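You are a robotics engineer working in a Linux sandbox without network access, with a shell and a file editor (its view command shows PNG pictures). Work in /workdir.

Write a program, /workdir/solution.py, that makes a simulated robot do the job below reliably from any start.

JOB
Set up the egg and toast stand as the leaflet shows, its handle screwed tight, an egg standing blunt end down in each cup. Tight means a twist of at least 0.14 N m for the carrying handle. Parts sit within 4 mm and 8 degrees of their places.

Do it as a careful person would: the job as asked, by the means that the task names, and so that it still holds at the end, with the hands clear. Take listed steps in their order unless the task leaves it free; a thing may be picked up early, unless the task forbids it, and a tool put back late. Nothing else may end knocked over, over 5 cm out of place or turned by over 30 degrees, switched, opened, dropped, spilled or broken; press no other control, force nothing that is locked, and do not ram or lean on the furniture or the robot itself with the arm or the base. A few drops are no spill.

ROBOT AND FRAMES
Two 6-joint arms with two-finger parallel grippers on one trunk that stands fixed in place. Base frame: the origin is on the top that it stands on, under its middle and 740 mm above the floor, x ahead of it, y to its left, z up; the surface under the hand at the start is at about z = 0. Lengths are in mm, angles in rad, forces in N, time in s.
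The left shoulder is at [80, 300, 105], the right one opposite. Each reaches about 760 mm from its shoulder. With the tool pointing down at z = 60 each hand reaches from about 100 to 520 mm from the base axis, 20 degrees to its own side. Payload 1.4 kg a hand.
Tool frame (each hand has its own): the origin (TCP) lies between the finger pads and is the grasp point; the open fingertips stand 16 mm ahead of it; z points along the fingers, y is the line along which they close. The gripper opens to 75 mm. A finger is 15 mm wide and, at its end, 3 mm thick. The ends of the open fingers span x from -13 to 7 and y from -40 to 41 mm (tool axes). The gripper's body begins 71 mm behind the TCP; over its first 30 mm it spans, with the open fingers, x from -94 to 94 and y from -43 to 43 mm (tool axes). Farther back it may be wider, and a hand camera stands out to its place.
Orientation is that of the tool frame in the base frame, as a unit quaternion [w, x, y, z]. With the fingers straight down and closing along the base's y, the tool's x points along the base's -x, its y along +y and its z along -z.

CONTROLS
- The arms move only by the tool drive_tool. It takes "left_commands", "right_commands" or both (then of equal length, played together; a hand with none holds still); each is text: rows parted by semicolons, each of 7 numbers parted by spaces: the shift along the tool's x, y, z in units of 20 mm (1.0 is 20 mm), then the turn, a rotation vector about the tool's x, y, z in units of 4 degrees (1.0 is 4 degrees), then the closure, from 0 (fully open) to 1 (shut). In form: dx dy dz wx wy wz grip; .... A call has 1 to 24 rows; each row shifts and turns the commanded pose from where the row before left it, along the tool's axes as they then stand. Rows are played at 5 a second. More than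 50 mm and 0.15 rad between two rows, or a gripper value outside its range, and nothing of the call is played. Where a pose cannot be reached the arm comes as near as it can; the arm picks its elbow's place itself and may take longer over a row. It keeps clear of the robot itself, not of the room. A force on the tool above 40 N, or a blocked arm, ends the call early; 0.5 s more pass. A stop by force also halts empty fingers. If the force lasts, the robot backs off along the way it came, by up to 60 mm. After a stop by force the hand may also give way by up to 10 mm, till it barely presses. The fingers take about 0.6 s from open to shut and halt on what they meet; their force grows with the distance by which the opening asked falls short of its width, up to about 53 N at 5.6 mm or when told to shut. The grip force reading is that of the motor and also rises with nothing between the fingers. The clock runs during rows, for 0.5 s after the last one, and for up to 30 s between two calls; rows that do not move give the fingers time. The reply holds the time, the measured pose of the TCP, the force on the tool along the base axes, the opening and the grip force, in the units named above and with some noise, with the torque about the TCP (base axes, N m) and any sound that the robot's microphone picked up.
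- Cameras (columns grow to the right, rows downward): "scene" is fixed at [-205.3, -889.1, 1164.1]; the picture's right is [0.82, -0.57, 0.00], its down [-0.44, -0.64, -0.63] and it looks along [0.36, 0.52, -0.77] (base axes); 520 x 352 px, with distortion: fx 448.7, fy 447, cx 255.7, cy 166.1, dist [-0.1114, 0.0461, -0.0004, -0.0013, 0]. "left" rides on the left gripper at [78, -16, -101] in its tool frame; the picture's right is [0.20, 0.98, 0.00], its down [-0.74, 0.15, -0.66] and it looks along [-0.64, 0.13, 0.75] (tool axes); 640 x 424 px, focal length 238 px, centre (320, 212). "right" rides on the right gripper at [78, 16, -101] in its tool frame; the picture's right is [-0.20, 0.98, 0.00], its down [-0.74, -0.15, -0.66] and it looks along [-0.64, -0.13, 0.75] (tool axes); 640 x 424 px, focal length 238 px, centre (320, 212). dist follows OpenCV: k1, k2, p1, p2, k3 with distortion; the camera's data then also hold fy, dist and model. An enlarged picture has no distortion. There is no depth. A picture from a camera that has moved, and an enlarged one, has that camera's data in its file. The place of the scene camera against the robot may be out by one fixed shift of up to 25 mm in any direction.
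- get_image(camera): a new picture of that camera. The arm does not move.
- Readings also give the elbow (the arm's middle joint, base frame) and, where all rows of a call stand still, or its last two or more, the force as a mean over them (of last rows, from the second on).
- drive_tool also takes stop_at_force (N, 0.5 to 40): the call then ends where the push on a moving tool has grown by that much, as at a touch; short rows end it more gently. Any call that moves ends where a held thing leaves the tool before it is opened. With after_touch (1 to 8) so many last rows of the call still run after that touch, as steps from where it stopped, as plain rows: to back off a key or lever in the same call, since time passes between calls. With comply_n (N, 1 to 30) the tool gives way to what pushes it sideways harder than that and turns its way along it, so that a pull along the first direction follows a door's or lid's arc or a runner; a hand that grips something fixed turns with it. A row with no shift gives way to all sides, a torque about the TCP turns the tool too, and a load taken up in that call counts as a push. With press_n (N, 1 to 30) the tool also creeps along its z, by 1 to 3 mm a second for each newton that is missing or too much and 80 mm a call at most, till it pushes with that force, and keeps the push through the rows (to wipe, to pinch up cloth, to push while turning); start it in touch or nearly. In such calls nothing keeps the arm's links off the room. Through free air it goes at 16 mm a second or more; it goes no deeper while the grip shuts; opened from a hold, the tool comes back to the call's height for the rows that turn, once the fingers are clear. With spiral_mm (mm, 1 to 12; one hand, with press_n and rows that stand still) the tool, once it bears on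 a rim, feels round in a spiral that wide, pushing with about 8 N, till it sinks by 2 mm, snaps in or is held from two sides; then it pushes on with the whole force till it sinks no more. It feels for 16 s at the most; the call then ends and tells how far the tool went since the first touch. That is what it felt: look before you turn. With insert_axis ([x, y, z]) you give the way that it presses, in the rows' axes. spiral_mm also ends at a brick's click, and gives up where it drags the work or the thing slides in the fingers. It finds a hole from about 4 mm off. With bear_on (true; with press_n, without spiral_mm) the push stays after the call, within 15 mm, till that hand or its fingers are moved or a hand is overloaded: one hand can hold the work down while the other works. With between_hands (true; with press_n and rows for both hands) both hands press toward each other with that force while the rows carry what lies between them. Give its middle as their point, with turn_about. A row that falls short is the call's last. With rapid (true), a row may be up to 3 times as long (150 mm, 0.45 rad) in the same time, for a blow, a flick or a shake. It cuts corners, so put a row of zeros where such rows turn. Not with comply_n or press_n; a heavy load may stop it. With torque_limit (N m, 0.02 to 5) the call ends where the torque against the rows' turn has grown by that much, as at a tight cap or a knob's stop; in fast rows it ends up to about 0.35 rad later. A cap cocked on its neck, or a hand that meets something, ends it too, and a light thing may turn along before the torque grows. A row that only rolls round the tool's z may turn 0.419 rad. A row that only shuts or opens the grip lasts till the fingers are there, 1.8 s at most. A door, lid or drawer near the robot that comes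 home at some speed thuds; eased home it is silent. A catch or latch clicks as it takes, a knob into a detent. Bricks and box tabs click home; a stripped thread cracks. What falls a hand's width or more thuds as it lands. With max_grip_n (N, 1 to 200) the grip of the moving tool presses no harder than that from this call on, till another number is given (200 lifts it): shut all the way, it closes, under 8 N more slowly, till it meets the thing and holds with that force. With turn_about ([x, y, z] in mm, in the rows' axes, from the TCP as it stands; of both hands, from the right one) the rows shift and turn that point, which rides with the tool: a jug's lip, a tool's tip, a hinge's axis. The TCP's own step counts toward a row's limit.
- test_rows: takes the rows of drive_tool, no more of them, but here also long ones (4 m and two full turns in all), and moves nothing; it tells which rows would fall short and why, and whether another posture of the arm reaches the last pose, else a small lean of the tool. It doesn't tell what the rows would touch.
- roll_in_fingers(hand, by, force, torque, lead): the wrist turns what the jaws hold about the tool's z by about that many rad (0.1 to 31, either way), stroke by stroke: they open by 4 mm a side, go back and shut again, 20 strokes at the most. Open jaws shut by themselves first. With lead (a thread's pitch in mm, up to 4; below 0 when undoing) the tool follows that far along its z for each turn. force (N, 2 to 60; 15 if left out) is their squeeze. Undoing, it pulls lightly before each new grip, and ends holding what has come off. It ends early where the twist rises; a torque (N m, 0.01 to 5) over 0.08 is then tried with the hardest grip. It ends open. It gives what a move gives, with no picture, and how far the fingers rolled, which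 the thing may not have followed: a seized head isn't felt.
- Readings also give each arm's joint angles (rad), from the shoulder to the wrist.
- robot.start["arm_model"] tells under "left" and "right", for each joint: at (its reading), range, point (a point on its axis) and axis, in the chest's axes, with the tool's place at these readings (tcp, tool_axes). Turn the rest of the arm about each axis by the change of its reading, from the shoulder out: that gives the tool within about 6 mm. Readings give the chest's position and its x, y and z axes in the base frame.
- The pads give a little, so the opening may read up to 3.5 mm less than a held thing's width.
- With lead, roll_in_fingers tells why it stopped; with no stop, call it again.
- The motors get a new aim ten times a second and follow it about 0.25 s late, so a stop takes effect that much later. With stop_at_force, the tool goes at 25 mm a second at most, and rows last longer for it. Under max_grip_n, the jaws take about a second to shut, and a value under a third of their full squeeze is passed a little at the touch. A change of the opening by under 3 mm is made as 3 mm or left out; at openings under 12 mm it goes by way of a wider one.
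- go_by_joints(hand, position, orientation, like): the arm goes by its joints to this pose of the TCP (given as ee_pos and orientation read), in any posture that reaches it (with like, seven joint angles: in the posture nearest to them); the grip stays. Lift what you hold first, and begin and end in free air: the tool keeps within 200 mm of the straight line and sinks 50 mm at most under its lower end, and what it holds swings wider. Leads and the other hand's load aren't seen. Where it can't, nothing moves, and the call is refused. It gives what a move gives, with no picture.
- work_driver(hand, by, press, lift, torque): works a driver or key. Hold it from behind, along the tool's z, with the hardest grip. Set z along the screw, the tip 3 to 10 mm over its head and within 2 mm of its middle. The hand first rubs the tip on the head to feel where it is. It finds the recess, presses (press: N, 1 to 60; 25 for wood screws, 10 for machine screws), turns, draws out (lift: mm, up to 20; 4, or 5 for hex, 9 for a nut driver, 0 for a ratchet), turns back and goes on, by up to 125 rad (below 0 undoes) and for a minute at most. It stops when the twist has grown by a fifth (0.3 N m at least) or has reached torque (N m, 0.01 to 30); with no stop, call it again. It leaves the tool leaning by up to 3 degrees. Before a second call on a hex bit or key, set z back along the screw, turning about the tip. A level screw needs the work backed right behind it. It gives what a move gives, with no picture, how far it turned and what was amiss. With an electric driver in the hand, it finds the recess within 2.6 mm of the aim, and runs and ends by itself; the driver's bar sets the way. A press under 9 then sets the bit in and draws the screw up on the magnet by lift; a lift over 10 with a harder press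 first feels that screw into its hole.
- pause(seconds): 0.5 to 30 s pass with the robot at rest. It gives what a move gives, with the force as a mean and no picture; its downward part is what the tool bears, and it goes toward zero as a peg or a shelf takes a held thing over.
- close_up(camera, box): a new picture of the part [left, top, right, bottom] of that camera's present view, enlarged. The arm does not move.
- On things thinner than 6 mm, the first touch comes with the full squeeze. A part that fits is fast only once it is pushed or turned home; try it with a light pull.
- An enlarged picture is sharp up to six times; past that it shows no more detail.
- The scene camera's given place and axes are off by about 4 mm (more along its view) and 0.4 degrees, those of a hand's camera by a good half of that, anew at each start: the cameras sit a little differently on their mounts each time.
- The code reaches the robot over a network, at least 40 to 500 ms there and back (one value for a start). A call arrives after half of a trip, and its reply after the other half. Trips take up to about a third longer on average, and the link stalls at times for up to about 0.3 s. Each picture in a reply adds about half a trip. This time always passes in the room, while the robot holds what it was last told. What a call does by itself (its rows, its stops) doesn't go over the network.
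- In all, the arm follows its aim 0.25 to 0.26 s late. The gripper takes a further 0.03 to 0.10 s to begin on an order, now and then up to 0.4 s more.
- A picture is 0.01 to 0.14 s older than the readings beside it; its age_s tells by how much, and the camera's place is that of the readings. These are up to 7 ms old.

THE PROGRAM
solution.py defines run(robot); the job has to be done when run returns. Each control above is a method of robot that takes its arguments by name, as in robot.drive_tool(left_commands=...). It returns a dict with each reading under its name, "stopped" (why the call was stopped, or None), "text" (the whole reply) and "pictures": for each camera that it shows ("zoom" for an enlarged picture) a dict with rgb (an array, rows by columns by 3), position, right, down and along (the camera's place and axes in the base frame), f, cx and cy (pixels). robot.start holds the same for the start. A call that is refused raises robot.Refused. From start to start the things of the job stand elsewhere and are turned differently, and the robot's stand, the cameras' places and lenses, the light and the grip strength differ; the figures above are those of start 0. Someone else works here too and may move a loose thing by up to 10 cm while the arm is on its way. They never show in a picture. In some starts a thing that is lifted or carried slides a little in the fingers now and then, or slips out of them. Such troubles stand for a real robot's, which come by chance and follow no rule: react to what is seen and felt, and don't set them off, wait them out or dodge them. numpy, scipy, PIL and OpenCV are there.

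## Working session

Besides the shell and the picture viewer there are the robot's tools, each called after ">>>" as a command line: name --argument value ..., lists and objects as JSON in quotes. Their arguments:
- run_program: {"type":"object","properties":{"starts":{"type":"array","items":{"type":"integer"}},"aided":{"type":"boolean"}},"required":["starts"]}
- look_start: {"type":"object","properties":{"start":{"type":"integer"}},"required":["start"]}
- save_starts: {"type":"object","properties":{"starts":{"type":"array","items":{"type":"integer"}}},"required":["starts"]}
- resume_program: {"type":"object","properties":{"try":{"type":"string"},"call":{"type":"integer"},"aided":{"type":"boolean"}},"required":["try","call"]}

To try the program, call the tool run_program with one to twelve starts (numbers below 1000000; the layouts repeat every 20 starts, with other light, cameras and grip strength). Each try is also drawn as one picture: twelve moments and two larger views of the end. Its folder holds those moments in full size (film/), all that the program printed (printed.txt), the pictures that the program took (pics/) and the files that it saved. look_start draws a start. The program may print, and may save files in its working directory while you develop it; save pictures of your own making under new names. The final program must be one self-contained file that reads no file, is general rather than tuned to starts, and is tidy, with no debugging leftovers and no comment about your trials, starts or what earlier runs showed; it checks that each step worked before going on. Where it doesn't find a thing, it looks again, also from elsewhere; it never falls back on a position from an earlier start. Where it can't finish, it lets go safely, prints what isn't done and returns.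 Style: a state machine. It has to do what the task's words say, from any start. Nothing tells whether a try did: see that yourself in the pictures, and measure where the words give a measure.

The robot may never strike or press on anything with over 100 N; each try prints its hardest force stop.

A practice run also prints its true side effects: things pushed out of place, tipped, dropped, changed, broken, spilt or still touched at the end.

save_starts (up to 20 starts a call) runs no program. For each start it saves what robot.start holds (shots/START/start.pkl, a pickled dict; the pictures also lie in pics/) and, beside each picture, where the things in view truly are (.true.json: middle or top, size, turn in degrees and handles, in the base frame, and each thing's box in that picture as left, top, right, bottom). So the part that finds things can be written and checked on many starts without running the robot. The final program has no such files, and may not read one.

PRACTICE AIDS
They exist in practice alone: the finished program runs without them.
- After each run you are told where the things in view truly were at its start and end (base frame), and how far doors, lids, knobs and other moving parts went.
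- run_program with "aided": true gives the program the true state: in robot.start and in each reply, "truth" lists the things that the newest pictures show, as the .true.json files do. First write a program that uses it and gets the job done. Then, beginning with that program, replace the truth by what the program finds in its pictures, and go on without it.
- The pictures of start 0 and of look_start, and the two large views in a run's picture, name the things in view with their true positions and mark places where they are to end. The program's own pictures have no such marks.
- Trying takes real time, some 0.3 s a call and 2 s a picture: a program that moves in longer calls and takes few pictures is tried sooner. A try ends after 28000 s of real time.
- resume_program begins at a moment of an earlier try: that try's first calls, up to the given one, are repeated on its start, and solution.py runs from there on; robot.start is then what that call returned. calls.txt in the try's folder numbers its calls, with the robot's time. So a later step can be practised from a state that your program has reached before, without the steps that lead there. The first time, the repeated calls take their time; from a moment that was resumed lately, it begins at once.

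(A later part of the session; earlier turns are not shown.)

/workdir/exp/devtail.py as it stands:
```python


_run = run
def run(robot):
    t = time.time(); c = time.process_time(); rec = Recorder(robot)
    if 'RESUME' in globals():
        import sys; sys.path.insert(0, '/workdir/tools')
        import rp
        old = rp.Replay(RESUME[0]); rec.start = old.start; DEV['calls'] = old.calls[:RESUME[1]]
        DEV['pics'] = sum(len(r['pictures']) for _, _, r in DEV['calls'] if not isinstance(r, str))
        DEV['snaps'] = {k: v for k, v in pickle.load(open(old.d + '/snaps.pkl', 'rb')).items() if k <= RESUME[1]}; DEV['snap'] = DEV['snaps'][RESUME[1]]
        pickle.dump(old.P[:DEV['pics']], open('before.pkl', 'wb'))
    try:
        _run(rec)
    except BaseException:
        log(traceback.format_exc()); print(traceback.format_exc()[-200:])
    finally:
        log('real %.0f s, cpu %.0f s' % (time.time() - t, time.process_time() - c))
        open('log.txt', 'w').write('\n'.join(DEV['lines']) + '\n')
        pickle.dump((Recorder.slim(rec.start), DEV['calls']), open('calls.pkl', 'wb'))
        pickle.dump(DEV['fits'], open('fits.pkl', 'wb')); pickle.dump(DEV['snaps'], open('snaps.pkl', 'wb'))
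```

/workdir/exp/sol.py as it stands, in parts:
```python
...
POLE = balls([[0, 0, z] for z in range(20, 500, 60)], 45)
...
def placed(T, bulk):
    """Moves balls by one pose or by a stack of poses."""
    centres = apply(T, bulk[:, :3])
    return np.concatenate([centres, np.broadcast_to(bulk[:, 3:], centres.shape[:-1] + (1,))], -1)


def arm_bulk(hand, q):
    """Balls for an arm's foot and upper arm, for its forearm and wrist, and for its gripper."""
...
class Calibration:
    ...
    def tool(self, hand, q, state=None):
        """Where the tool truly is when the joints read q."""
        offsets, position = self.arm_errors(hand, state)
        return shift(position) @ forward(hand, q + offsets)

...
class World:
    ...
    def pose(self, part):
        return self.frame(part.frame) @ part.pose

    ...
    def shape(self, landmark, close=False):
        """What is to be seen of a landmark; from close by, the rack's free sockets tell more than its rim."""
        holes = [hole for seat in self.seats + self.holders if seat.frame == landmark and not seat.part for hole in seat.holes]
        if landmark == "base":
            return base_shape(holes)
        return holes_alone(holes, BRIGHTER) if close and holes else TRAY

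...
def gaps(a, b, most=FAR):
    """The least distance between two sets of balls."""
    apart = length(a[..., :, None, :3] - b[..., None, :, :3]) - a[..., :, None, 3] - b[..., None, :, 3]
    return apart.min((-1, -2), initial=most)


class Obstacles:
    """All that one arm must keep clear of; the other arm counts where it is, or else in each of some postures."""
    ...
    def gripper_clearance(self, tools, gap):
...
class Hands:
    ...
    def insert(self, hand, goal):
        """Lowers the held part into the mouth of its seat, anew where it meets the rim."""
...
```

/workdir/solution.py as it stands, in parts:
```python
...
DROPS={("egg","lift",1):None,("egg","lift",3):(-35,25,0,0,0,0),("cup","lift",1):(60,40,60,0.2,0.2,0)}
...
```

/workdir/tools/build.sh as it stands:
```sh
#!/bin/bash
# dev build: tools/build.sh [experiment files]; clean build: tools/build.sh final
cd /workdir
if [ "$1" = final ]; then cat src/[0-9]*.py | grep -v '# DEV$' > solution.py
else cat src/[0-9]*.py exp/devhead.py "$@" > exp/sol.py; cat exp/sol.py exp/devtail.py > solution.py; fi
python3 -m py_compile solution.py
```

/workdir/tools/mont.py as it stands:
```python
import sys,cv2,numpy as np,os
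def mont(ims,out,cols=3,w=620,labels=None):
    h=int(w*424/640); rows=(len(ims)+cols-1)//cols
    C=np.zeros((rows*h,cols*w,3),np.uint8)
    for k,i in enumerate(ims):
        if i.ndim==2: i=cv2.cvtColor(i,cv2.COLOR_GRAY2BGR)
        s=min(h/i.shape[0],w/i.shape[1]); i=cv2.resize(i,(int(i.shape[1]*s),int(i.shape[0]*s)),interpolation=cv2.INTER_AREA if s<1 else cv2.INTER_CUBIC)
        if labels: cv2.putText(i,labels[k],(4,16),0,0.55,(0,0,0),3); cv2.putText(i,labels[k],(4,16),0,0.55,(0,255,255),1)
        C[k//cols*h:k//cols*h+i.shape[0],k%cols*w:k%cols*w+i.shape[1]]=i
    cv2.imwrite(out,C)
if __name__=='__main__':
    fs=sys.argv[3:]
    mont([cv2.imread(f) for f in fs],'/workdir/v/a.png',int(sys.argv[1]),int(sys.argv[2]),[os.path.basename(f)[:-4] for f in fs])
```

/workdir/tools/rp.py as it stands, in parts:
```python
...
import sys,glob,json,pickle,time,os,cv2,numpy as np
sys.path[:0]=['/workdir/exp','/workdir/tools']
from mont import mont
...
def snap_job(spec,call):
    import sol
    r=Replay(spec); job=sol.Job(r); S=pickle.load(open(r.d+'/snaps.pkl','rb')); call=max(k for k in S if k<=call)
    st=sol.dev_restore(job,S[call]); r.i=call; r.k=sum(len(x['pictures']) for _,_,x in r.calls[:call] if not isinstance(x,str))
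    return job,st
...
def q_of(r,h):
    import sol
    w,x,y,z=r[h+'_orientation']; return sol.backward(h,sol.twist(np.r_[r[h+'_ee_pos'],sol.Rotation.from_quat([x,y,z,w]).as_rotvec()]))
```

View /workdir/v/a.png

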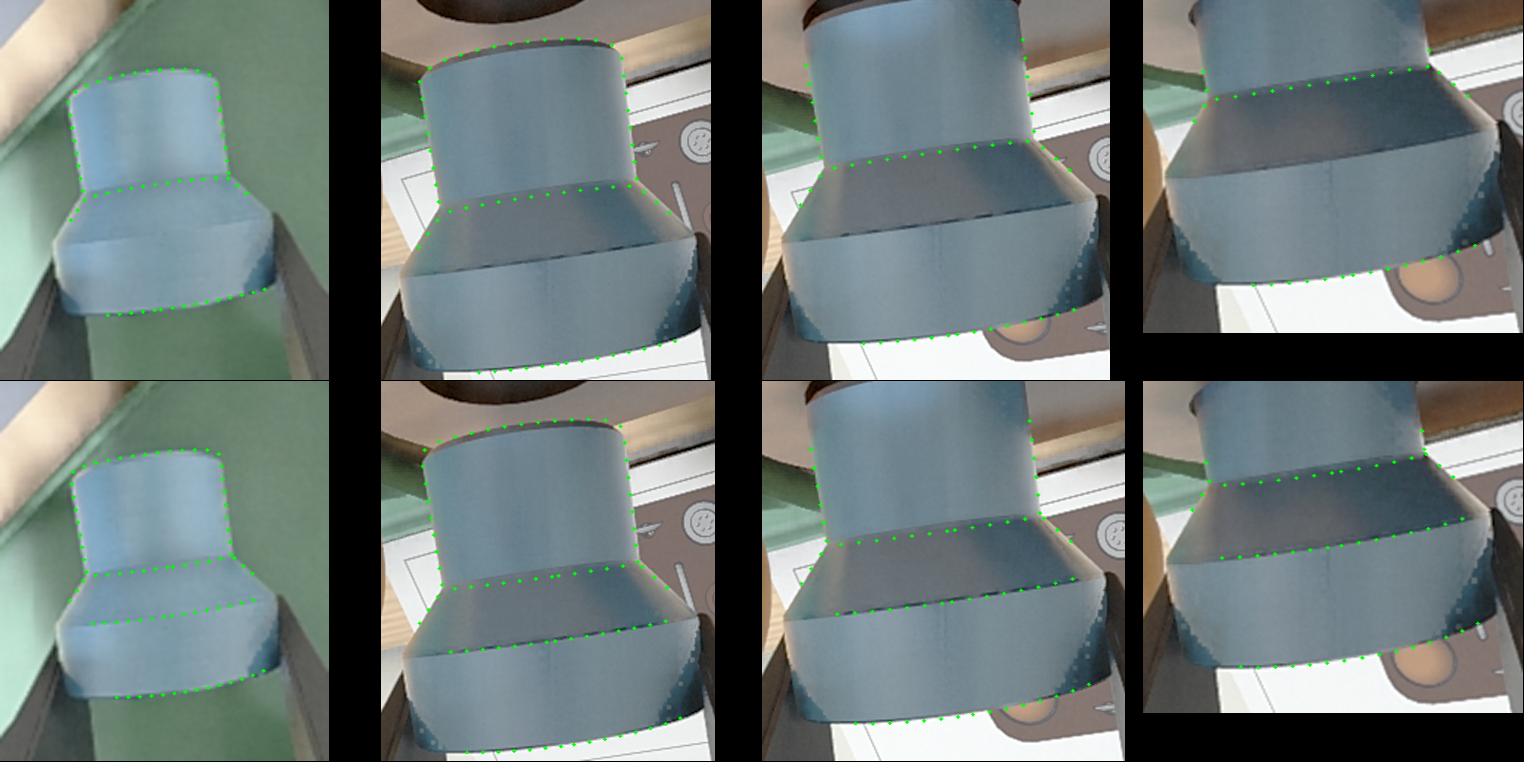

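```bash
cd /workdir && tools/build.sh && grep -c "^DROPS=" solution.py; mkdir -p keep && cp -r src keep/v24; (OMP_NUM_THREADS=1 timeout 560 python3 tools/planall.py 0 1 2 3 4 5 6 7 8 9 > /tmp/pa.txt 2>&1 &) ; OMP_NUM_THREADS=1 timeout 560 python3 tools/planall.py 10 11 12 13 14 15 16 17 18 19 > /tmp/pb.txt 2>&1; sleep 10; cat /tmp/pa.txt /tmp/pb.txt | cut -c1-200 | head -c 5000
```

```text
0
0  R20:2 | Rw36*b:5 R8:5 Rw48:6 L52:13 Rw52:8 | R10:7 | R8:3 | R0:8 | R5:3 R15:3 R25:3 R40:5 worst 1.4s 6s
1  R5:1 | R8*b:3 R8:5 R12*b:4 R8:5 R20:5 R28:7 | R10:6 | R0:6 | R8:8 | R5:2 R15:2 R15:2 R15*r:2 R0:2 worst 1.4s 6s
2  R10:2 | R8:9 Rw48:5 L32:7 L32:6 | R0:4 | R8:2 | R0:7 | R5:2 R15:2 R20:3 R35:4 worst 1.6s 6s
3 [1] R10:1 | R20*b:4 R8:5 Rw44:5 R32:7 R48:9 | R40:7 | XX | R0:8 | R0:2 R15:2 R10:2 R20:2 worst 1.4s 4s
4 [1] R20:2 | L28*b:5 R8:5 Rw48:5 L32:7 L28:6 | R0:5 | XX | R8:8 | R15:3 R15:3 R25:3 R40:4 worst 1.6s 5s
5  R25:3 | Rw32:11 Lw48:6 R48:9 Lw44:7 | R40:4 | R0:3 | R8:8 | R15:4 R10:5 R25:5 L40:4 worst 0.9s 5s
6  R30:3 | Lw52:9 Rw52:6 L28:6 L32:6 | R0:4 | R8:3 | R0:8 | R15:3 L30:4 R25:4 R35:4 worst 1.6s 5s
7  R15:2 | Rw32*b:5 R8:5 Rw48:5 R48:9 Rw52:7 | R0:5 | R24:3 | R8:8 | R15:2 R15:3 R15:2 R30:4 worst 1.3s 6s
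8  R25:3 | Rw36*b:5 R8:5 Rw52:6 Rw52*b:8 R0:6 L48:9 | R0:5 | R24:3 | R8:8 | R15:3 R15:3 R25:3 R40:5 worst 1.5s 7s
9  R5:1 | R0:5 R8:6 R4:3 R8:4 | R10:6 | R8:2 | R0:7 | R10:2 R10:2 R5:2 R10:3 worst 1.0s 4s
10  R20:2 | Rw32*b:5 R8:5 Rw52:5 L36:7 L32:7 | R0:5 | R8:2 | R8:8 | R5:2 R15:2 R25:3 R35:4 worst 1.5s 6s
11  R10:1 | R8:7 Rw48:5 R20:6 Rw44:7 | R0:4 | R0:3 | R0:7 | R15:2 R15:3 R15:2 R25:3 worst 1.6s 5s
12  R15:2 | R24*b:4 R8:5 Rw48:5 R44:9 Rw48:7 | R0:5 | R24:3 | R8:8 | R5:2 R15:2 R15:2 R25:4 worst 1.4s 5s
13  R15:2 | R28*b:4 R8:5 Rw48:5 R48:9 Rw48:7 | R0:5 | R24:3 | R8:8 | R15:2 R15:3 R20:3 R30:4 worst 1.3s 5s
14 [1] R5:1 | Lw52:7 Rw48:5 R24:5 R32:7 | R40:5 | XX | R0:7 | R10:2 R10:2 R15:3 R25:3 worst 1.5s 4s
15  R25:2 | Rw48*b:5 R8:5 Rw52:5 L32:6 L32:6 | R10:6 | R8:2 | R8:8 | R5:3 R15:3 R25:3 R40:4 worst 1.6s 5s
16  R20:2 | R28*b:5 R8:5 Rw48:5 L32:7 L28:6 | R10:4 | R24:3 | R8:8 | R15:2 R15:3 R20:3 R35:4 worst 1.8s 6s
17  R15:2 | Lw48:7 Rw40:7 Lw44:8 Rw40:8 | R40:5 | R0:3 | R8:8 | R15:3 R10:5 L35:5 R25:4 worst 1.0s 6s
18  R15:2 | R8:10 Rw48:5 L48:10 L32:6 | R0:4 | R8:2 | R0:8 | R15:2 R15:2 R25:4 R35:5 worst 1.5s 7s
19  R15:2 | Lw48:6 Rw40:7 Lw44:7 R36:7 | R10:4 | R8:2 | R0:8 | R5:3 R10:3 R20:3 R30:5 worst 1.1s 5s
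```

```bash
cd /workdir && for s in 3 4 14; do cat shots/$s/pics/*scene.true.json | grep -o '"egg cup"' | wc -l; done; grep -n "XX" -B8 tools/planall.py | head -30 | cut -c1-220
```

```text
3
3
3
5-    w=job.world; out={}; job.searches=dict.fromkeys(KINDS,99); job.tight=True; worst=0
6-    while True:
7-        t=time.process_time(); st=job.choose(); worst=max(worst,time.process_time()-t)
8-        if st==job.inspect: break
9-        seat=job.wanted
10-        if until and until(seat): break
11-        o=out.setdefault(seat.kind.name,[])
12-        if st!=job.fetch:
13:            if not seat.done: o.append('XX')
14-            continue
15-        pl=job.plan; p=pl.part; o.append(fmt(pl,seat))
16-        w.vacate(p); p.frame,p.pose=pl.seat.frame,pl.seat.pose; w.occupy(p); seat.done=seat.part is p
17:    return ' | '.join(' '.join(o) if k not in('cup','egg') or len(o)>4 else max(o,key=lambda x:99 if x=='XX' else float(x.split(':')[1])) for k,o in out.items())+' worst %.1fs'%worst
```

>>> run_program --starts '[108,110,111,112,114,115]'

```text
start 108: the program ran to its end; ended at 1317 s after 672 calls; force stops 0; side effects: none; picture: runs/026_start108/film.png
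truly, at the start (base frame, mm): cruet base middle [356.0, -228.0, 17.0], turned -9.0 degrees; toast hoop middle [443.0, 210.0, 47.0], turned -90.0 degrees; egg cup middle [273.0, -397.0, 25.0], turned -90.0 degrees; boiled egg middle [463.0, -400.0, 31.0], turned -90.0 degrees; egg spoon middle [270.0, 205.0, 57.0], turned -90.0 degrees; toast hoop middle [443.0, 165.0, 47.0], turned -90.0 degrees; egg cup middle [273.0, -480.0, 25.0], turned -90.0 degrees; boiled egg middle [385.0, -400.0, 31.0], turned -90.0 degrees; egg spoon middle [270.0, 145.0, 57.0], turned -90.0 degrees; toast hoop middle [443.0, 120.0, 47.0], turned -90.0 degrees; egg cup middle [175.0, -461.0, 21.0], turned 166.0 degrees; boiled egg middle [463.0, -480.0, 31.0], turned -90.0 degrees; egg spoon middle [270.0, 85.0, 57.0], turned -90.0 degrees; toast hoop middle [443.0, 75.0, 47.0], turned -90.0 degrees; egg cup middle [357.0, -567.0, 25.0], turned -90.0 degrees; boiled egg middle [385.0, -480.0, 31.0], turned -90.0 degrees
truly, at the end (base frame, mm): cruet base middle [356.0, -228.0, 17.0], turned -9.0 degrees; toast hoop middle [309.0, -221.0, 51.0], turned 171.0 degrees; egg cup middle [271.0, -174.0, 29.0], turned 45.0 degrees; boiled egg middle [271.0, -174.0, 63.0], turned 94.0 degrees; egg spoon middle [309.0, -280.0, 61.0], turned 172.0 degrees; toast hoop middle [403.0, -236.0, 51.0], turned 171.0 degrees; egg cup middle [441.0, -283.0, 29.0], turned -24.0 degrees; boiled egg middle [455.0, -203.0, 63.0], turned -68.0 degrees; egg spoon middle [328.0, -164.0, 61.0], turned 171.0 degrees; toast hoop middle [334.0, -224.0, 51.0], turned 171.0 degrees; egg cup middle [454.0, -203.0, 29.0], turned -98.0 degrees; boiled egg middle [258.0, -253.0, 63.0], turned -9.0 degrees; egg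 spoon middle [384.0, -292.0, 61.0], turned 173.0 degrees; toast hoop middle [384.0, -232.0, 51.0], turned 171.0 degrees; egg cup middle [258.0, -253.0, 29.0], turned -54.0 degrees; boiled egg middle [441.0, -282.0, 63.0], turned -85.0 degrees
Setback: the right arm was stopped: out of reach
The stand is set up.

start 110: the program ran to its end; ended at 980 s after 630 calls; force stops 0; side effects: none; picture: runs/026_start110/film.png
truly, at the start (base frame, mm): cruet base middle [303.0, -200.0, 17.0], turned -163.0 degrees; toast hoop middle [437.0, 203.0, 47.0], turned -89.0 degrees; egg cup middle [247.0, -385.0, 25.0], turned -91.0 degrees; boiled egg middle [437.0, -392.0, 31.0], turned -91.0 degrees; egg spoon middle [264.0, 195.0, 57.0], turned -89.0 degrees; toast hoop middle [438.0, 158.0, 47.0], turned -89.0 degrees; egg cup middle [245.0, -468.0, 25.0], turned -91.0 degrees; boiled egg middle [359.0, -390.0, 31.0], turned -91.0 degrees; egg spoon middle [265.0, 135.0, 57.0], turned -89.0 degrees; toast hoop middle [439.0, 113.0, 47.0], turned -89.0 degrees; egg cup middle [219.0, -572.0, 25.0], turned 140.0 degrees; boiled egg middle [435.0, -472.0, 31.0], turned -91.0 degrees; egg spoon middle [266.0, 75.0, 57.0], turned -89.0 degrees; toast hoop middle [439.0, 68.0, 47.0], turned -89.0 degrees; egg cup middle [342.0, -548.0, 25.0], turned -166.0 degrees; boiled egg middle [357.0, -470.0, 31.0], turned -91.0 degrees
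truly, at the end (base frame, mm): cruet base middle [303.0, -200.0, 17.0], turned -163.0 degrees; toast hoop middle [349.0, -187.0, 51.0], turned -163.0 degrees; egg cup middle [380.0, -135.0, 29.0], turned -19.0 degrees; boiled egg middle [225.0, -266.0, 63.0], turned 136.0 degrees; egg spoon middle [283.0, -267.0, 61.0], turned -162.0 degrees; toast hoop middle [256.0, -214.0, 51.0], turned -163.0 degrees; egg cup middle [403.0, -212.0, 29.0], turned -33.0 degrees; boiled egg middle [403.0, -212.0, 63.0], turned 0.0 degrees; egg spoon middle [249.0, -155.0, 61.0], turned -162.0 degrees; toast hoop middle [281.0, -206.0, 51.0], turned -163.0 degrees; egg cup middle [202.0, -189.0, 29.0], turned -23.0 degrees; boiled egg middle [202.0, -189.0, 63.0], turned 93.0 degrees; egg spoon middle [356.0, -246.0, 61.0], turned -162.0 degrees; toast hoop middle [327.0, -193.0, 51.0], turned -163.0 degrees; egg cup middle [226.0, -265.0, 29.0], turned 166.0 degrees; boiled egg middle [380.0, -135.0, 63.0], turned 1.0 degrees
The stand is set up.

start 111: the program ran to its end; ended at 1149 s after 739 calls; force stops 0; side effects: none; picture: runs/026_start111/film.png
truly, at the start (base frame, mm): cruet base middle [303.0, -223.0, 17.0], turned -3.0 degrees; toast hoop middle [348.0, 171.0, 47.0], turned -90.0 degrees; egg cup middle [198.0, -428.0, 25.0], turned -90.0 degrees; boiled egg middle [388.0, -432.0, 31.0], turned -90.0 degrees; egg spoon middle [175.0, 165.0, 57.0], turned -90.0 degrees; toast hoop middle [348.0, 126.0, 47.0], turned -90.0 degrees; egg cup middle [198.0, -511.0, 25.0], turned -90.0 degrees; boiled egg middle [310.0, -432.0, 31.0], turned -90.0 degrees; egg spoon middle [175.0, 105.0, 57.0], turned -90.0 degrees; toast hoop middle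 [349.0, 81.0, 47.0], turned -90.0 degrees; egg cup middle [189.0, -628.0, 25.0], turned 130.0 degrees; boiled egg middle [388.0, -512.0, 31.0], turned -90.0 degrees; egg spoon middle [176.0, 45.0, 57.0], turned -90.0 degrees; toast hoop middle [349.0, 36.0, 47.0], turned -90.0 degrees; egg cup middle [282.0, -599.0, 25.0], turned -90.0 degrees; boiled egg middle [310.0, -512.0, 31.0], turned -90.0 degrees
truly, at the end (base frame, mm): cruet base middle [303.0, -223.0, 17.0], turned -3.0 degrees; toast hoop middle [257.0, -220.0, 51.0], turned 177.0 degrees; egg cup middle [399.0, -189.0, 29.0], turned 25.0 degrees; boiled egg middle [213.0, -178.0, 63.0], turned 116.0 degrees; egg spoon middle [262.0, -279.0, 61.0], turned 176.0 degrees; toast hoop middle [351.0, -225.0, 51.0], turned -3.0 degrees; egg cup middle [394.0, -268.0, 29.0], turned -19.0 degrees; boiled egg middle [394.0, -269.0, 63.0], turned -20.0 degrees; egg spoon middle [269.0, -162.0, 61.0], turned 177.0 degrees; toast hoop middle [279.0, -221.0, 51.0], turned 177.0 degrees; egg cup middle [213.0, -178.0, 29.0], turned -38.0 degrees; boiled egg middle [208.0, -258.0, 63.0], turned -49.0 degrees; egg spoon middle [337.0, -284.0, 61.0], turned 177.0 degrees; toast hoop middle [331.0, -224.0, 51.0], turned -3.0 degrees; egg cup middle [208.0, -257.0, 29.0], turned -109.0 degrees; boiled egg middle [398.0, -189.0, 63.0], turned -168.0 degrees
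The stand is set up.

start 112: the program ran to its end; ended at 1125 s after 720 calls; force stops 0; side effects: none; picture: runs/026_start112/film.png
truly, at the start (base frame, mm): cruet base middle [361.0, -252.0, 17.0], turned 177.0 degrees; toast hoop middle [434.0, 145.0, 47.0], turned -92.0 degrees; egg cup middle [257.0, -448.0, 25.0], turned -89.0 degrees; boiled egg middle [447.0, -447.0, 31.0], turned -89.0 degrees; egg spoon middle [261.0, 147.0, 57.0], turned -92.0 degrees; toast hoop middle [432.0, 100.0, 47.0], turned -92.0 degrees; egg cup middle [259.0, -531.0, 25.0], turned -89.0 degrees; boiled egg middle [369.0, -449.0, 31.0], turned -89.0 degrees; egg spoon middle [258.0, 87.0, 57.0], turned -92.0 degrees; toast hoop middle [430.0, 55.0, 47.0], turned -92.0 degrees; egg cup middle [267.0, -647.0, 25.0], turned 135.0 degrees; boiled egg middle [449.0, -527.0, 31.0], turned -89.0 degrees; egg spoon middle [256.0, 27.0, 57.0], turned -92.0 degrees; toast hoop middle [428.0, 10.0, 47.0], turned -92.0 degrees; egg cup middle [345.0, -617.0, 25.0], turned -89.0 degrees; boiled egg middle [371.0, -529.0, 31.0], turned -89.0 degrees
truly, at the end (base frame, mm): cruet base middle [361.0, -252.0, 17.0], turned 177.0 degrees; toast hoop middle [313.0, -250.0, 51.0], turned 178.0 degrees; egg cup middle [456.0, -216.0, 29.0], turned -47.0 degrees; boiled egg middle [266.0, -288.0, 63.0], turned -123.0 degrees; egg spoon middle [321.0, -310.0, 61.0], turned -178.0 degrees; toast hoop middle [406.0, -255.0, 51.0], turned -3.0 degrees; egg cup middle [452.0, -297.0, 29.0], turned -31.0 degrees; boiled egg middle [453.0, -297.0, 63.0], turned -151.0 degrees; egg spoon middle [326.0, -192.0, 61.0], turned 177.0 degrees; toast hoop middle [333.0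, -252.0, 51.0], turned 177.0 degrees; egg cup middle [270.0, -208.0, 29.0], turned -49.0 degrees; boiled egg middle [270.0, -208.0, 64.0], turned 179.0 degrees; egg spoon middle [396.0, -314.0, 61.0], turned 177.0 degrees; toast hoop middle [386.0, -254.0, 51.0], turned 177.0 degrees; egg cup middle [267.0, -288.0, 29.0], turned -32.0 degrees; boiled egg middle [456.0, -216.0, 63.0], turned 43.0 degrees
The stand is set up.

start 114: the program ran to its end; ended at 902 s after 611 calls; force stops 0; side effects: none; picture: runs/026_start114/film.png
truly, at the start (base frame, mm): cruet base middle [297.0, -233.0, 17.0], turned -105.0 degrees; toast hoop middle [364.0, 166.0, 47.0], turned -92.0 degrees; egg cup middle [223.0, -447.0, 25.0], turned -90.0 degrees; boiled egg middle [413.0, -450.0, 31.0], turned -90.0 degrees; toast hoop middle [363.0, 121.0, 47.0], turned -92.0 degrees; egg cup middle [223.0, -530.0, 25.0], turned -90.0 degrees; toast hoop middle [361.0, 76.0, 47.0], turned -92.0 degrees; egg cup middle [47.0, -507.0, 21.0], turned -168.0 degrees; boiled egg middle [413.0, -530.0, 31.0], turned -90.0 degrees; egg cup middle [307.0, -617.0, 25.0], turned -90.0 degrees; boiled egg middle [335.0, -530.0, 31.0], turned -90.0 degrees; salt pot middle [369.0, -595.0, 33.0], turned 77.0 degrees; green tray middle [315.0, -535.0, 6.0], turned -90.0 degrees; green tray middle [283.0, 74.0, 11.0], turned -92.0 degrees; yellow napkin middle [235.0, -808.0, 25.0], its own corners [[203.0, -788.0, 1.0], [240.0, -904.0, 3.0], [189.0, -814.0, 55.0], [284.0, -704.0, 1.0]], 20% lying open
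truly, at the end (base frame, mm): cruet base middle [297.0, -233.0, 17.0], turned -105.0 degrees; toast hoop middle [304.0, -206.0, 51.0], turned -105.0 degrees; egg cup middle [282.0, -133.0, 29.0], turned 47.0 degrees; boiled egg middle [283.0, -133.0, 63.0], turned -44.0 degrees; egg spoon middle [230.0, -254.0, 61.0], turned -104.0 degrees; toast hoop middle [284.0, -277.0, 51.0], turned -105.0 degrees; egg cup middle [311.0, -333.0, 29.0], turned -90.0 degrees; boiled egg middle [359.0, -153.0, 63.0], turned 89.0 degrees; egg spoon middle [250.0, -181.0, 61.0], turned -105.0 degrees; toast hoop middle [309.0, -187.0, 51.0], turned -105.0 degrees; egg cup middle [359.0, -154.0, 29.0], turned -64.0 degrees; boiled egg middle [233.0, -313.0, 63.0], turned 149.0 degrees; egg spoon middle [344.0, -285.0, 61.0], turned -104.0 degrees; toast hoop middle [290.0, -257.0, 51.0], turned -105.0 degrees; egg cup middle [234.0, -312.0, 29.0], turned -121.0 degrees; boiled egg middle [311.0, -333.0, 63.0], turned -107.0 degrees
The stand is set up.

start 115: the program ran to its end; ended at 1089 s after 746 calls; force stops 0; side effects: none; picture: runs/026_start115/film.png
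truly, at the start (base frame, mm): cruet base middle [312.0, -170.0, 17.0], turned -155.0 degrees; toast hoop middle [443.0, 210.0, 47.0], turned -90.0 degrees; egg cup middle [273.0, -397.0, 25.0], turned -90.0 degrees; boiled egg middle [463.0, -400.0, 31.0], turned -90.0 degrees; egg spoon middle [270.0, 205.0, 57.0], turned -90.0 degrees; toast hoop middle [443.0, 165.0, 47.0], turned -90.0 degrees; egg cup middle [273.0, -480.0, 25.0], turned -90.0 degrees; boiled egg middle [385.0, -400.0, 31.0], turned -90.0 degrees; egg spoon middle [270.0, 145.0, 57.0], turned -90.0 degrees; toast hoop middle [443.0, 120.0, 47.0], turned -90.0 degrees; egg cup middle [169.0, -447.0, 21.0], turned -12.0 degrees; boiled egg middle [463.0, -480.0, 31.0], turned -90.0 degrees; egg spoon middle [270.0, 85.0, 57.0], turned -90.0 degrees; toast hoop middle [443.0, 75.0, 47.0], turned -90.0 degrees; egg cup middle [357.0, -567.0, 25.0], turned -90.0 degrees; boiled egg middle [385.0, -480.0, 31.0], turned -90.0 degrees
truly, at the end (base frame, mm): cruet base middle [311.0, -170.0, 17.0], turned -155.0 degrees; toast hoop middle [356.0, -150.0, 51.0], turned -155.0 degrees; egg cup middle [211.0, -172.0, 29.0], turned 69.0 degrees; boiled egg middle [210.0, -172.0, 63.0], turned -80.0 degrees; egg spoon middle [303.0, -239.0, 61.0], turned -147.0 degrees; toast hoop middle [268.0, -191.0, 51.0], turned -155.0 degrees; egg cup middle [412.0, -166.0, 29.0], turned -80.0 degrees; boiled egg middle [412.0, -166.0, 63.0], turned -155.0 degrees; egg spoon middle [253.0, -133.0, 61.0], turned -155.0 degrees; toast hoop middle [290.0, -181.0, 51.0], turned -155.0 degrees; egg cup middle [378.0, -94.0, 29.0], turned 132.0 degrees; boiled egg middle [244.0, -245.0, 63.0], turned 85.0 degrees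; egg spoon middle [371.0, -207.0, 61.0], turned -155.0 degrees; toast hoop middle [335.0, -158.0, 51.0], turned -155.0 degrees; egg cup middle [244.0, -245.0, 29.0], turned 176.0 degrees; boiled egg middle [379.0, -94.0, 63.0], turned -79.0 degrees
The stand is set up.
```

```bash
cd /workdir && python3 tools/sum.py 26 | cut -c1-900 | head -c 7000
```

```text
026_start108
 | 19 handle R25 .hTssssssss (0.36,0.51) 0.1,-0.2,0° | 125 hoop Rw36* W...hT | 155 hoop R8 W..hT  1.0,-0.5,5° | 192 hoop Rw48 W.....hT  0.5,-0.7,4° | 226 hoop Rw52* W..hT | 257 hoop R0 W..h.hT  1.0,-0.9,0° | 296 hoop L48 
  312 662s   ! drive_tool ["right hand out of reach, approached as far as the arm can: row 15 (row 15: the arm would meet the robot's body; short by 21.
  313 663s SETBACK the right arm was stopped: out of reach
  W.....hT  0.8,-0.8,0° | 347 salt R0 ..hT  0.2,-0.6,0° | 370 cup R8 ...hT  1.2,-0.9,2° | 392 cup R0 .....hT  0.6,-0.7,2° | 421 cup R8 ..h..hT  0.1,-0.3,1° | 448 cup R24 ..hT  0.9,-0.8,1° | 473 egg R8 .hT  0.7,0.2,1° | 491 egg R0 ...hT  0.6,-0.5,1° | 515 egg R0 ...hT  0.9,0.1,0° | 538 egg R0 .hT  0.5,-0.1,0° | 557 spoon R15 .hT  0.9,0.9,2° | 576 spoon R15 .hT  1.2,-0.4,2° | 600 spoon R25 ..h.hT  1.2,1.6,2° | 629 spoon R40 .h.hT  0.7,0.4,2°
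  672 1316s FINAL xxxxxxxxxxxxxxxxxx worst 2.1 1.3 5 3
  672 1316s real 1898 s, cpu 102 s
026_start110
 | 18 handle R20 ..hTssssssss (0.77,0.64) 0.1,0.1,0° | 125 hoop Rw32* W.h.hT | 153 hoop R8 W.hT  1.3,-0.9,0° | 184 hoop Rw52 W...hT  0.8,-0.5,5° | 216 hoop L32 W.h..hT  0.7,-0.6,0° | 249 hoop L32 ....hT  1.4,-2.0,0° | 275 salt R0 ....hT  0.8,-0.7,0° | 305 cup R8 .hT  0.9,-0.8,2° | 323 cup R8 ....hT  0.5,-0.3,2° | 347 cup R8 ...hTW.....hT  0.9,-1.0,2° | 388 cup R0 ....h..hT  1.4,-0.9,2° | 421 egg R0 ...hT  0.3,0.4,1° | 444 egg R0 ..hT  0.3,-0.3,0° | 469 egg R0 ...hT  1.5,-0.4,1° | 493 egg R0 ..hT  0.6,-0.4,1° | 515 spoon R10 .....hT  0.9,-1.7,1° | 545 spoon R15 .h.hT  1.2,-0.8,2° | 570 spoon R25 ...hT  1.2,1.4,2° | 593 spoon R35 .hT  0.3,-0.2,2°
  630 979s FINAL xxxxxxxxxxxxxxxxxx worst 2.1 0.4 6 2
  630 979s real 1471 s, cpu 88 s
026_start111
 | 19 handle R10 .hTW.h..hTsssssss (0.44,0.71) 0.1,-0.4,0° | 136 hoop R16* W....h..hT | 182 hoop R8 W....hT  0.8,-0.8,4° | 218 hoop Rw48 W.....h..hT  0.6,-0.7,0° | 260 hoop R32 W...hT  0.5,-0.7,0° | 301 hoop Rw44 W.....hT  0.7,-0.7,2° | 338 salt R10 ...hT  0.8,-1.7,0° | 364 cup R8 ..hTW...hT  1.0,-0.2,1° | 399 cup R8 ...hT  0.2,-0.5,0° | 424 cup R8 ....hT  0.5,-0.8,2° | 449 cup R0 ..h...hT  1.5,-0.6,2° | 484 egg R0 ..h...hT  1.4,-0.5,1° | 515 egg R0 ....hT  1.0,-0.2,2° | 541 egg R0 ...hT  1.6,-0.8,1° | 565 egg R0 ...hT  0.8,-0.4,1° | 592 spoon R15 ..hTW..hT  1.2,-0.8,2° | 632 spoon R15 ....h.hT  2.1,-0.2,2° | 662 spoon R15 ....hT  1.4,-1.8,2° | 696 spoon R25 ....hT  0.2,0.9,2°
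  739 1148s FINAL xxxxxxxxxxxxxxxxxx worst 2.1 0.4 5 3
  739 1148s real 1745 s, cpu 104 s
026_start112
 | 19 handle R15 .hTssssssss (0.62,0.37) 0.1,-0.8,0° | 127 hoop Rw32* W.....hT | 162 hoop R8 W.hT  0.6,-0.6,1° | 188 hoop Rw48 W.....hT  0.9,-0.6,5° | 223 hoop R44 W..hT  1.1,-0.5,5° | 260 hoop Rw48 W..hT  0.8,-0.8,0° | 289 salt R10 .....h.hT  1.4,-1.0,0° | 319 cup R8 .....h.....h.hT  1.3,-0.2,1° | 365 cup R8 ..h...hT  1.2,-0.2,2° | 399 cup R8 .....h.h..hT  1.9,-0.6,3° | 436 cup R24 ..h.hT  1.7,0.2,1° | 462 egg R0 ..h...hT  1.9,0.1,3° | 490 egg R8 ...h.hT  0.7,0.3,1° | 518 egg R0 .....h.hT  1.3,0.5,3° | 549 egg R8 .hT  0.5,-0.8,2° | 570 spoon R5 .h....hT  0.9,-0.1,1° | 605 spoon R15 ....hT  2.5,-0.4,2° | 633 spoon R15 .....hT  1.1,0.1,1° | 666 spoon R25 ...hTW.hT  2.0,0.2,2°
  720 1124s FINAL xxxxxxxxxxxxxxxxxx worst 2.3 -0.0 5 5
  720 1124s real 1695 s, cpu 95 s
026_start114
 | 25 handle R10 ..hTssssssss (0.56,0.37) 0.1,0.0,0° | 140 hoop Lw52 W..hT  0.9,-0.6,5° | 169 hoop Rw44 W..h....hT  0.1,-0.7,0° | 206 hoop R24 W.....hT  0.5,-0.7,0° | 242 hoop R36 W..hT  0.7,-0.8,3° | 278 salt R0 .h..hT  0.4,-0.9,0° | 307 cup R8 ..h..hT  0.4,-0.7,2° | 334 cup R0 ...hT  0.5,0.3,2° | 357 cup R8 .hT  1.1,-0.9,2° | 376 cup R8 ....hT  1.4,-1.0,2° | 400 egg R0 ...hT  0.5,0.5,0° | 423 egg R0 ...h.hT  0.9,0.9,1° | 448 egg R0 ..hT  0.5,-0.1,1° | 468 egg R0 .hT  0.5,0.6,0° | 488 spoon R10 .hT  1.9,-2.2,2° | 511 spoon R10 .....h.hT  1.4,0.2,1° | 544 spoon R15 ....hT  1.7,3.2,2° | 570 spoon R25 ...hT  0.9,-1.1,2°
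  611 902s FINAL xxxxxxxxxxxxxxxxxx worst 2.4 0.2 5 2
  611 902s real 1371 s, cpu 81 s
026_start115
 | 16 handle R25 ..hTW.....hTssssssss (0.81,0.52) 0.1,-0.8,0° | 152 hoop Rw48* W...hT..h.hT.hT..h.hT | 209 hoop R8 W..hT  0.4,-0.6,2° | 243 hoop Rw52 W.hT....h.hT  0.7,-0.7,0° | 283 hoop L32 W...hT  1.0,-0.7,0° | 314 hoop L28 ...hT  1.5,-1.5,2° | 342 salt R10 .hT  0.4,-0.5,1° | 365 cup R8 ..hT  0.5,-0.2,2° | 387 cup R8 ...hT  1.1,-1.5,2° | 410 cup R8 .h..hTW...hT  1.6,-0.9,2° | 447 cup R0 ...hT  0.5,-0.9,2° | 473 egg R8 .h.hT  0.9,0.5,3° | 495 egg R0 ..hT  0.5,-0.2,1° | 515 egg R0 ..hT  0.5,0.3,1° | 535 egg R0 ..hT  0.6,-1.1,1° | 559 spoon R5 .hT  1.4,1.0,2° | 581 spoon R15 ..h..hTW.hT  1.0,-0.0,2° | 626 spoon R25 .hT  1.3,1.9,2° | 650 spoon R40 ....h..hTW.....hT...hT.hT.hT.hT  1.6,0.4,2°
  746 1088s FINAL xxxxxxxxxxxxxxxxxx worst 2.6 0.3 3 6
  746 1088s real 1737 s, cpu 108 s
```

```bash
cd /workdir && awk '$1>=650' runs/026_start115/log.txt | grep -v "sight\|fallen?\|==\|lined\|refit [ehc]\|refit salt\|SEATED [ehc]" | cut -c1-160 | head -70; awk '$1>=308 && $1<=313' runs/026_start108/log.txt | grep -v "sight" | cut -c1-300
```

```text
650 966s refit spoon base [1.24 -0.91 1.04] [-24.7 -35.1 9.8] [0.59 0.75] [75, 65] sd [0.30 0.09 0.24] #389
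650 966s SEATED spoon True [-0.37 1.21 1.91] 1.80 0.44
650 966s PLAN spoon right 4.00 40 [-3.2 0.0 91.8] to base [38.0 59.0] 0 False 4.49
653 973s refit spoon rack [7.6 -0.9 0.6] [-13.7 0.8 22.1] [0.85] [81] sd [1.95 0.22 1.16] #390
655 976s refit spoon rack [-0.43 -0.66 1.13] [-0.8 -12.1 20.7] [0.77] [88] sd [1.48 0.23 0.62] #391
659 981s gripped spoon 3.20 [2.20 0.34 0.75]
661 982s refit spoon right [5.1 -1.7 -5.4] [4.6 133.3 -13.3] [0.87] [75] sd [0.96 0.14 0.81] #392
664 988s refit spoon right [-6.5 -0.3 1.0] [6.2 -1.7 -49.2] [0.73] [62] sd [2.24 0.23 0.45] #393
667 990s refit spoon right [-10.6 1.0 4.0] [-1.0 -30.8 7.1] [0.87] [55] sd [2.22 0.18 0.30] #394
671 992s refit spoon right [6.4 -0.5 2.9] [-7.7 -109.4 -41.3] [0.88 1.00] [68, 25] sd [0.16 0.05 0.16] #396
678 1001s refit spoon right [-1.29 0.07 0.24] [1.6 9.1 -12.9] [0.88] [56] sd [0.93 0.07 0.25] #398
678 1001s hover [-1.0 1.4 18.5] [7.1 6.6 -14.2]
683 1006s refit spoon right [-0.68 0.02 0.32] [1.1 4.4 -3.8] [0.93] [58] sd [0.96 0.06 0.25] #400
683 1006s hover [-0.4 -0.4 18.0] [2.8 4.2 -4.9]
684 1008s tap [-0.6 -0.2 15.1] [-4.3 -4.8 -1.0] [-0.8 -1.4 5.9]
686 1016s watch [-1.36 -0.01 1.66 0.73 -0.32 -1.97]
689 1016s refit spoon right [0.08 0.00 1.12] [-0.37 -0.22 -1.81] [0.88 0.79 0.77] [66, 73, 47] sd [0.11 0.05 0.12] #404
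700 1027s refit spoon right [-0.29 0.03 0.05] [0.7 0.4 -5.1] [0.82 0.77] [56, 65] sd [0.14 0.06 0.28] #407
700 1027s hover [-0.1 0.9 18.6] [2.7 -3.4 -3.1]
701 1030s tap [6.4 -1.2 17.1] [-6.7 -25.1 2.2] [-0.5 -0.7 5.7]
709 1037s refit spoon right [-0.08 -0.01 0.22] [-0.2 0.4 -9.7] [0.86 0.79] [56, 67] sd [0.14 0.06 0.25] #410
709 1037s hover [-0.3 1.3 19.5] [1.8 1.9 -7.9]
710 1040s tap [6.5 -0.3 17.3] [-2.9 -22.4 -0.2] [-0.9 0.4 5.4]
714 1043s refit spoon right [0.10 0.02 0.17] [-0.0 -1.5 -4.6] [0.84 0.81] [57, 64] sd [0.14 0.06 0.27] #413
714 1043s hover [0.0 -0.1 18.6] [4.8 -0.4 -6.1]
715 1045s tap [7.6 -2.3 17.5] [-8.2 -25.6 3.2] [-1.5 0.1 5.5]
719 1048s refit spoon right [-0.15 -0.03 0.12] [-0.3 0.1 -4.2] [0.83 0.78] [58, 64] sd [0.13 0.06 0.27] #416
719 1048s hover [1.4 -0.3 18.3] [3.0 -3.1 -6.8]
720 1051s tap [8.0 -2.2 17.7] [-7.1 -24.7 0.2] [0.2 -0.5 6.7]
724 1054s refit spoon right [0.06 0.01 0.11] [-0.14 -0.26 -1.21] [0.84 0.81] [56, 64] sd [0.14 0.06 0.27] #419
724 1054s hover [-1.1 0.6 18.4] [3.0 2.4 -1.4]
725 1056s tap [-1.3 -0.1 7.9] [-1.37 2.84 -0.55] [-0.50 0.30 -1.90]
726 1058s home [-0.52 0.04 1.95] [3.2 4.0 -1.0] [-1.4 -0.1 5.4]
727 1059s home [-0.48 0.28 1.65] [-1.04 -1.69 1.67] [1.2 -1.7 6.9]
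728 1060s home [-0.32 0.53 1.44] [1.45 -2.09 0.51] [-4.1 -2.3 7.9]
731 1061s refit spoon right [-0.74 0.10 -1.45] [2.6 8.1 0.7] [0.90 0.73] [39, 51] sd [0.23 0.12 0.15] #422
731 1061s rests [-1.09 -0.21 0.56] [4.6 4.8 -3.2]
736 1065s refit spoon base [0.83 -1.33 -0.12] [-38.5 -14.8 33.5] [0.59 0.55 0.54] [82, 82, 50] sd [0.19 0.10 0.14] #425
736 1065s SEATED spoon True [0.26 1.54 0.43] 2.02 1.74
746 1088s SEATED salt pot True [0.57 0.87 -1.69] 0.93 0.00
746 1088s refit spoon base [0.74 -0.96 -1.72] [-11.1 7.4 72.4] [1.00 0.71 0.64 0.91] [25, 73, 72, 66] sd [0.14 0.17 0.10] #447
746 1088s SEATED spoon True [-0.52 2.54 -1.25] 2.60 5.87
746 1088s refit spoon base [-0.60 0.27 -1.54] [8.0 23.1 3.8] [0.51 0.70 0.63 1.00] [78, 57, 67, 10] sd [0.21 0.13 0.18] #448
746 1088s SEATED spoon True [0.20 0.98 0.35] 0.90 0.65
746 1088s refit spoon base [0.10 -1.14 -1.38] [-18.4 23.3 -23.7] [0.67 0.53 0.68 0.85] [78, 68, 77, 52] sd [0.19 0.16 0.11] #449
746 1088s SEATED spoon True [-0.46 2.18 -1.39] 2.61 0.48
746 1088s refit spoon base [-0.67 -0.33 -2.19] [-13.9 17.6 5.0] [0.78 0.51 0.69 0.00] [73, 68, 16, 0] sd [0.20 0.17 0.18] #450
746 1088s SEATED spoon True [-0.22 1.47 -1.22] 2.26 0.14
746 1088s FINAL xxxxxxxxxxxxxxxxxx
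746 1088s real 1737 s, cpu 108 s
309 642s refit hoop left [-3.3 -0.3 0.7] [1.3 17.1 0.1] [0.94 0.75] [96, 73] sd [0.11 0.04 0.12] #173
309 642s tight route right 40.00 5.70 28.61
312 662s   ! drive_tool ["right hand out of reach, approached as far as the arm can: row 15 (row 15: the arm would meet the robot's body; short by 21.0 mm and 0.017 rad)"]
313 663s SETBACK the right arm was stopped: out of reach
313 663s == recover
```

```bash
cd /workdir && cat > /tmp/r2.py <<'E'
import sys; sys.path.insert(0,'/workdir/tools')
from rp import *
import sol
from sol import *
def upto(spec,c0,c):
    job,st=snap_job(spec,c0); job.robot.upto=c
    try:
        while st: st=st()
    except (End,sol.Setback) as e: print(repr(e)[:60],job.robot.i)
    return job
job,st=snap_job('26:115',662); w=job.world; calls=job.robot.calls
for c in (684,701,710,720,725,728):
    q=q_of(calls[c-1][2],'right'); out=[]
    for p in w.parts:
        if p.frame=='base':
            o=Obstacles(w,'right'); o.bulk=placed(w.pose(p),p.kind.shape.bulk); out.append((round(o.gripper_clearance(w.calibration.tool('right',q[None]),4)[0],1),p.kind.name,p.pose[:2,3].round().tolist()))
    print(c,q.round(2).tolist(),sorted(out)[:3],calls[c-1][2]['right_torque'])
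job,st=snap_job('26:108',305); w=job.world; calls=job.robot.calls
for c in (310,311,312,313):
    r=calls[c-1][2]; q=q_of(r,'right'); ql=q_of(r,'left'); R=arm_bulk('right',q); Lb=arm_bulk('left',ql)
    print(c,calls[c-1][0],q.round(2).tolist(),ql.round(2).tolist(),[[round(gaps(a,b,200)) for b in Lb] for a in R],round(gaps(R[0],R[2],200)),round(gaps(R[0][:2],R[1],200)),[round(gaps(a,POLE,200)) for a in R])
E
OMP_NUM_THREADS=1 python3 /tmp/r2.py; python3 tools/fits.py 26:115 3 500 404f 407f 392 393 394 396
```

```text
684 [0.12, -0.51, 2.36, 0.66, -0.27, -0.29] [(np.float64(23.9), 'hoop', [25.0, 1.0]), (np.float64(24.8), 'hoop', [48.0, 1.0]), (np.float64(32.1), 'handle', [0.0, 0.0])] [-0.09, 0.2, -0.01]
701 [0.12, -0.51, 2.36, 0.63, -0.28, -0.29] [(np.float64(24.9), 'hoop', [25.0, 1.0]), (np.float64(27.3), 'hoop', [48.0, 1.0]), (np.float64(33.1), 'handle', [0.0, 0.0])] [-0.04, 0.19, 0.0]
710 [0.12, -0.5, 2.36, 0.63, -0.29, -0.3] [(np.float64(23.9), 'hoop', [25.0, 1.0]), (np.float64(26.9), 'hoop', [48.0, 1.0]), (np.float64(32.1), 'handle', [0.0, 0.0])] [-0.04, 0.13, -0.09]
720 [0.11, -0.49, 2.35, 0.63, -0.29, -0.31] [(np.float64(25.4), 'hoop', [25.0, 1.0]), (np.float64(28.1), 'hoop', [48.0, 1.0]), (np.float64(33.1), 'handle', [0.0, 0.0])] [-0.08, 0.24, -0.02]
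725 [0.11, -0.5, 2.38, 0.64, -0.29, -0.32] [(np.float64(22.9), 'hoop', [25.0, 1.0]), (np.float64(23.3), 'hoop', [48.0, 1.0]), (np.float64(30.9), 'handle', [0.0, 0.0])] [0.08, 0.0, -0.02]
728 [0.11, -0.49, 2.41, 0.6, -0.3, -0.32] [(np.float64(21.3), 'hoop', [25.0, 1.0]), (np.float64(21.6), 'hoop', [48.0, 1.0]), (np.float64(29.4), 'handle', [0.0, 0.0])] [-0.18, 0.33, 0.08]
310 drive_tool [1.21, -0.5, 1.75, 1.52, 0.55, -0.5] [-1.0, 0.8, 0.87, 0.83, 0.56, 0.55] [[200, 200, 170], [194, 111, 170], [162, 56, 16]] 67 200 [200, 88, 107]
311 drive_tool [1.61, -0.6, 2.14, 1.53, 0.73, -0.67] [-1.0, 0.8, 0.87, 0.83, 0.56, 0.55] [[200, 200, 170], [182, 147, 172], [181, 90, 29]] 64 143 [200, 42, 78]
312 drive_tool [1.86, -0.23, 2.58, 1.32, 0.84, -0.77] [-1.0, 0.8, 0.87, 0.83, 0.56, 0.55] [[200, 200, 166], [200, 200, 191], [200, 145, 53]] 13 53 [200, 27, 82]
313 go_by_joints [1.87, -0.22, 2.57, 1.33, 0.84, -0.77] [-1.0, 0.8, 0.87, 0.83, 0.56, 0.55] [[200, 200, 166], [200, 200, 193], [200, 144, 55]] 15 56 [200, 25, 79]
```

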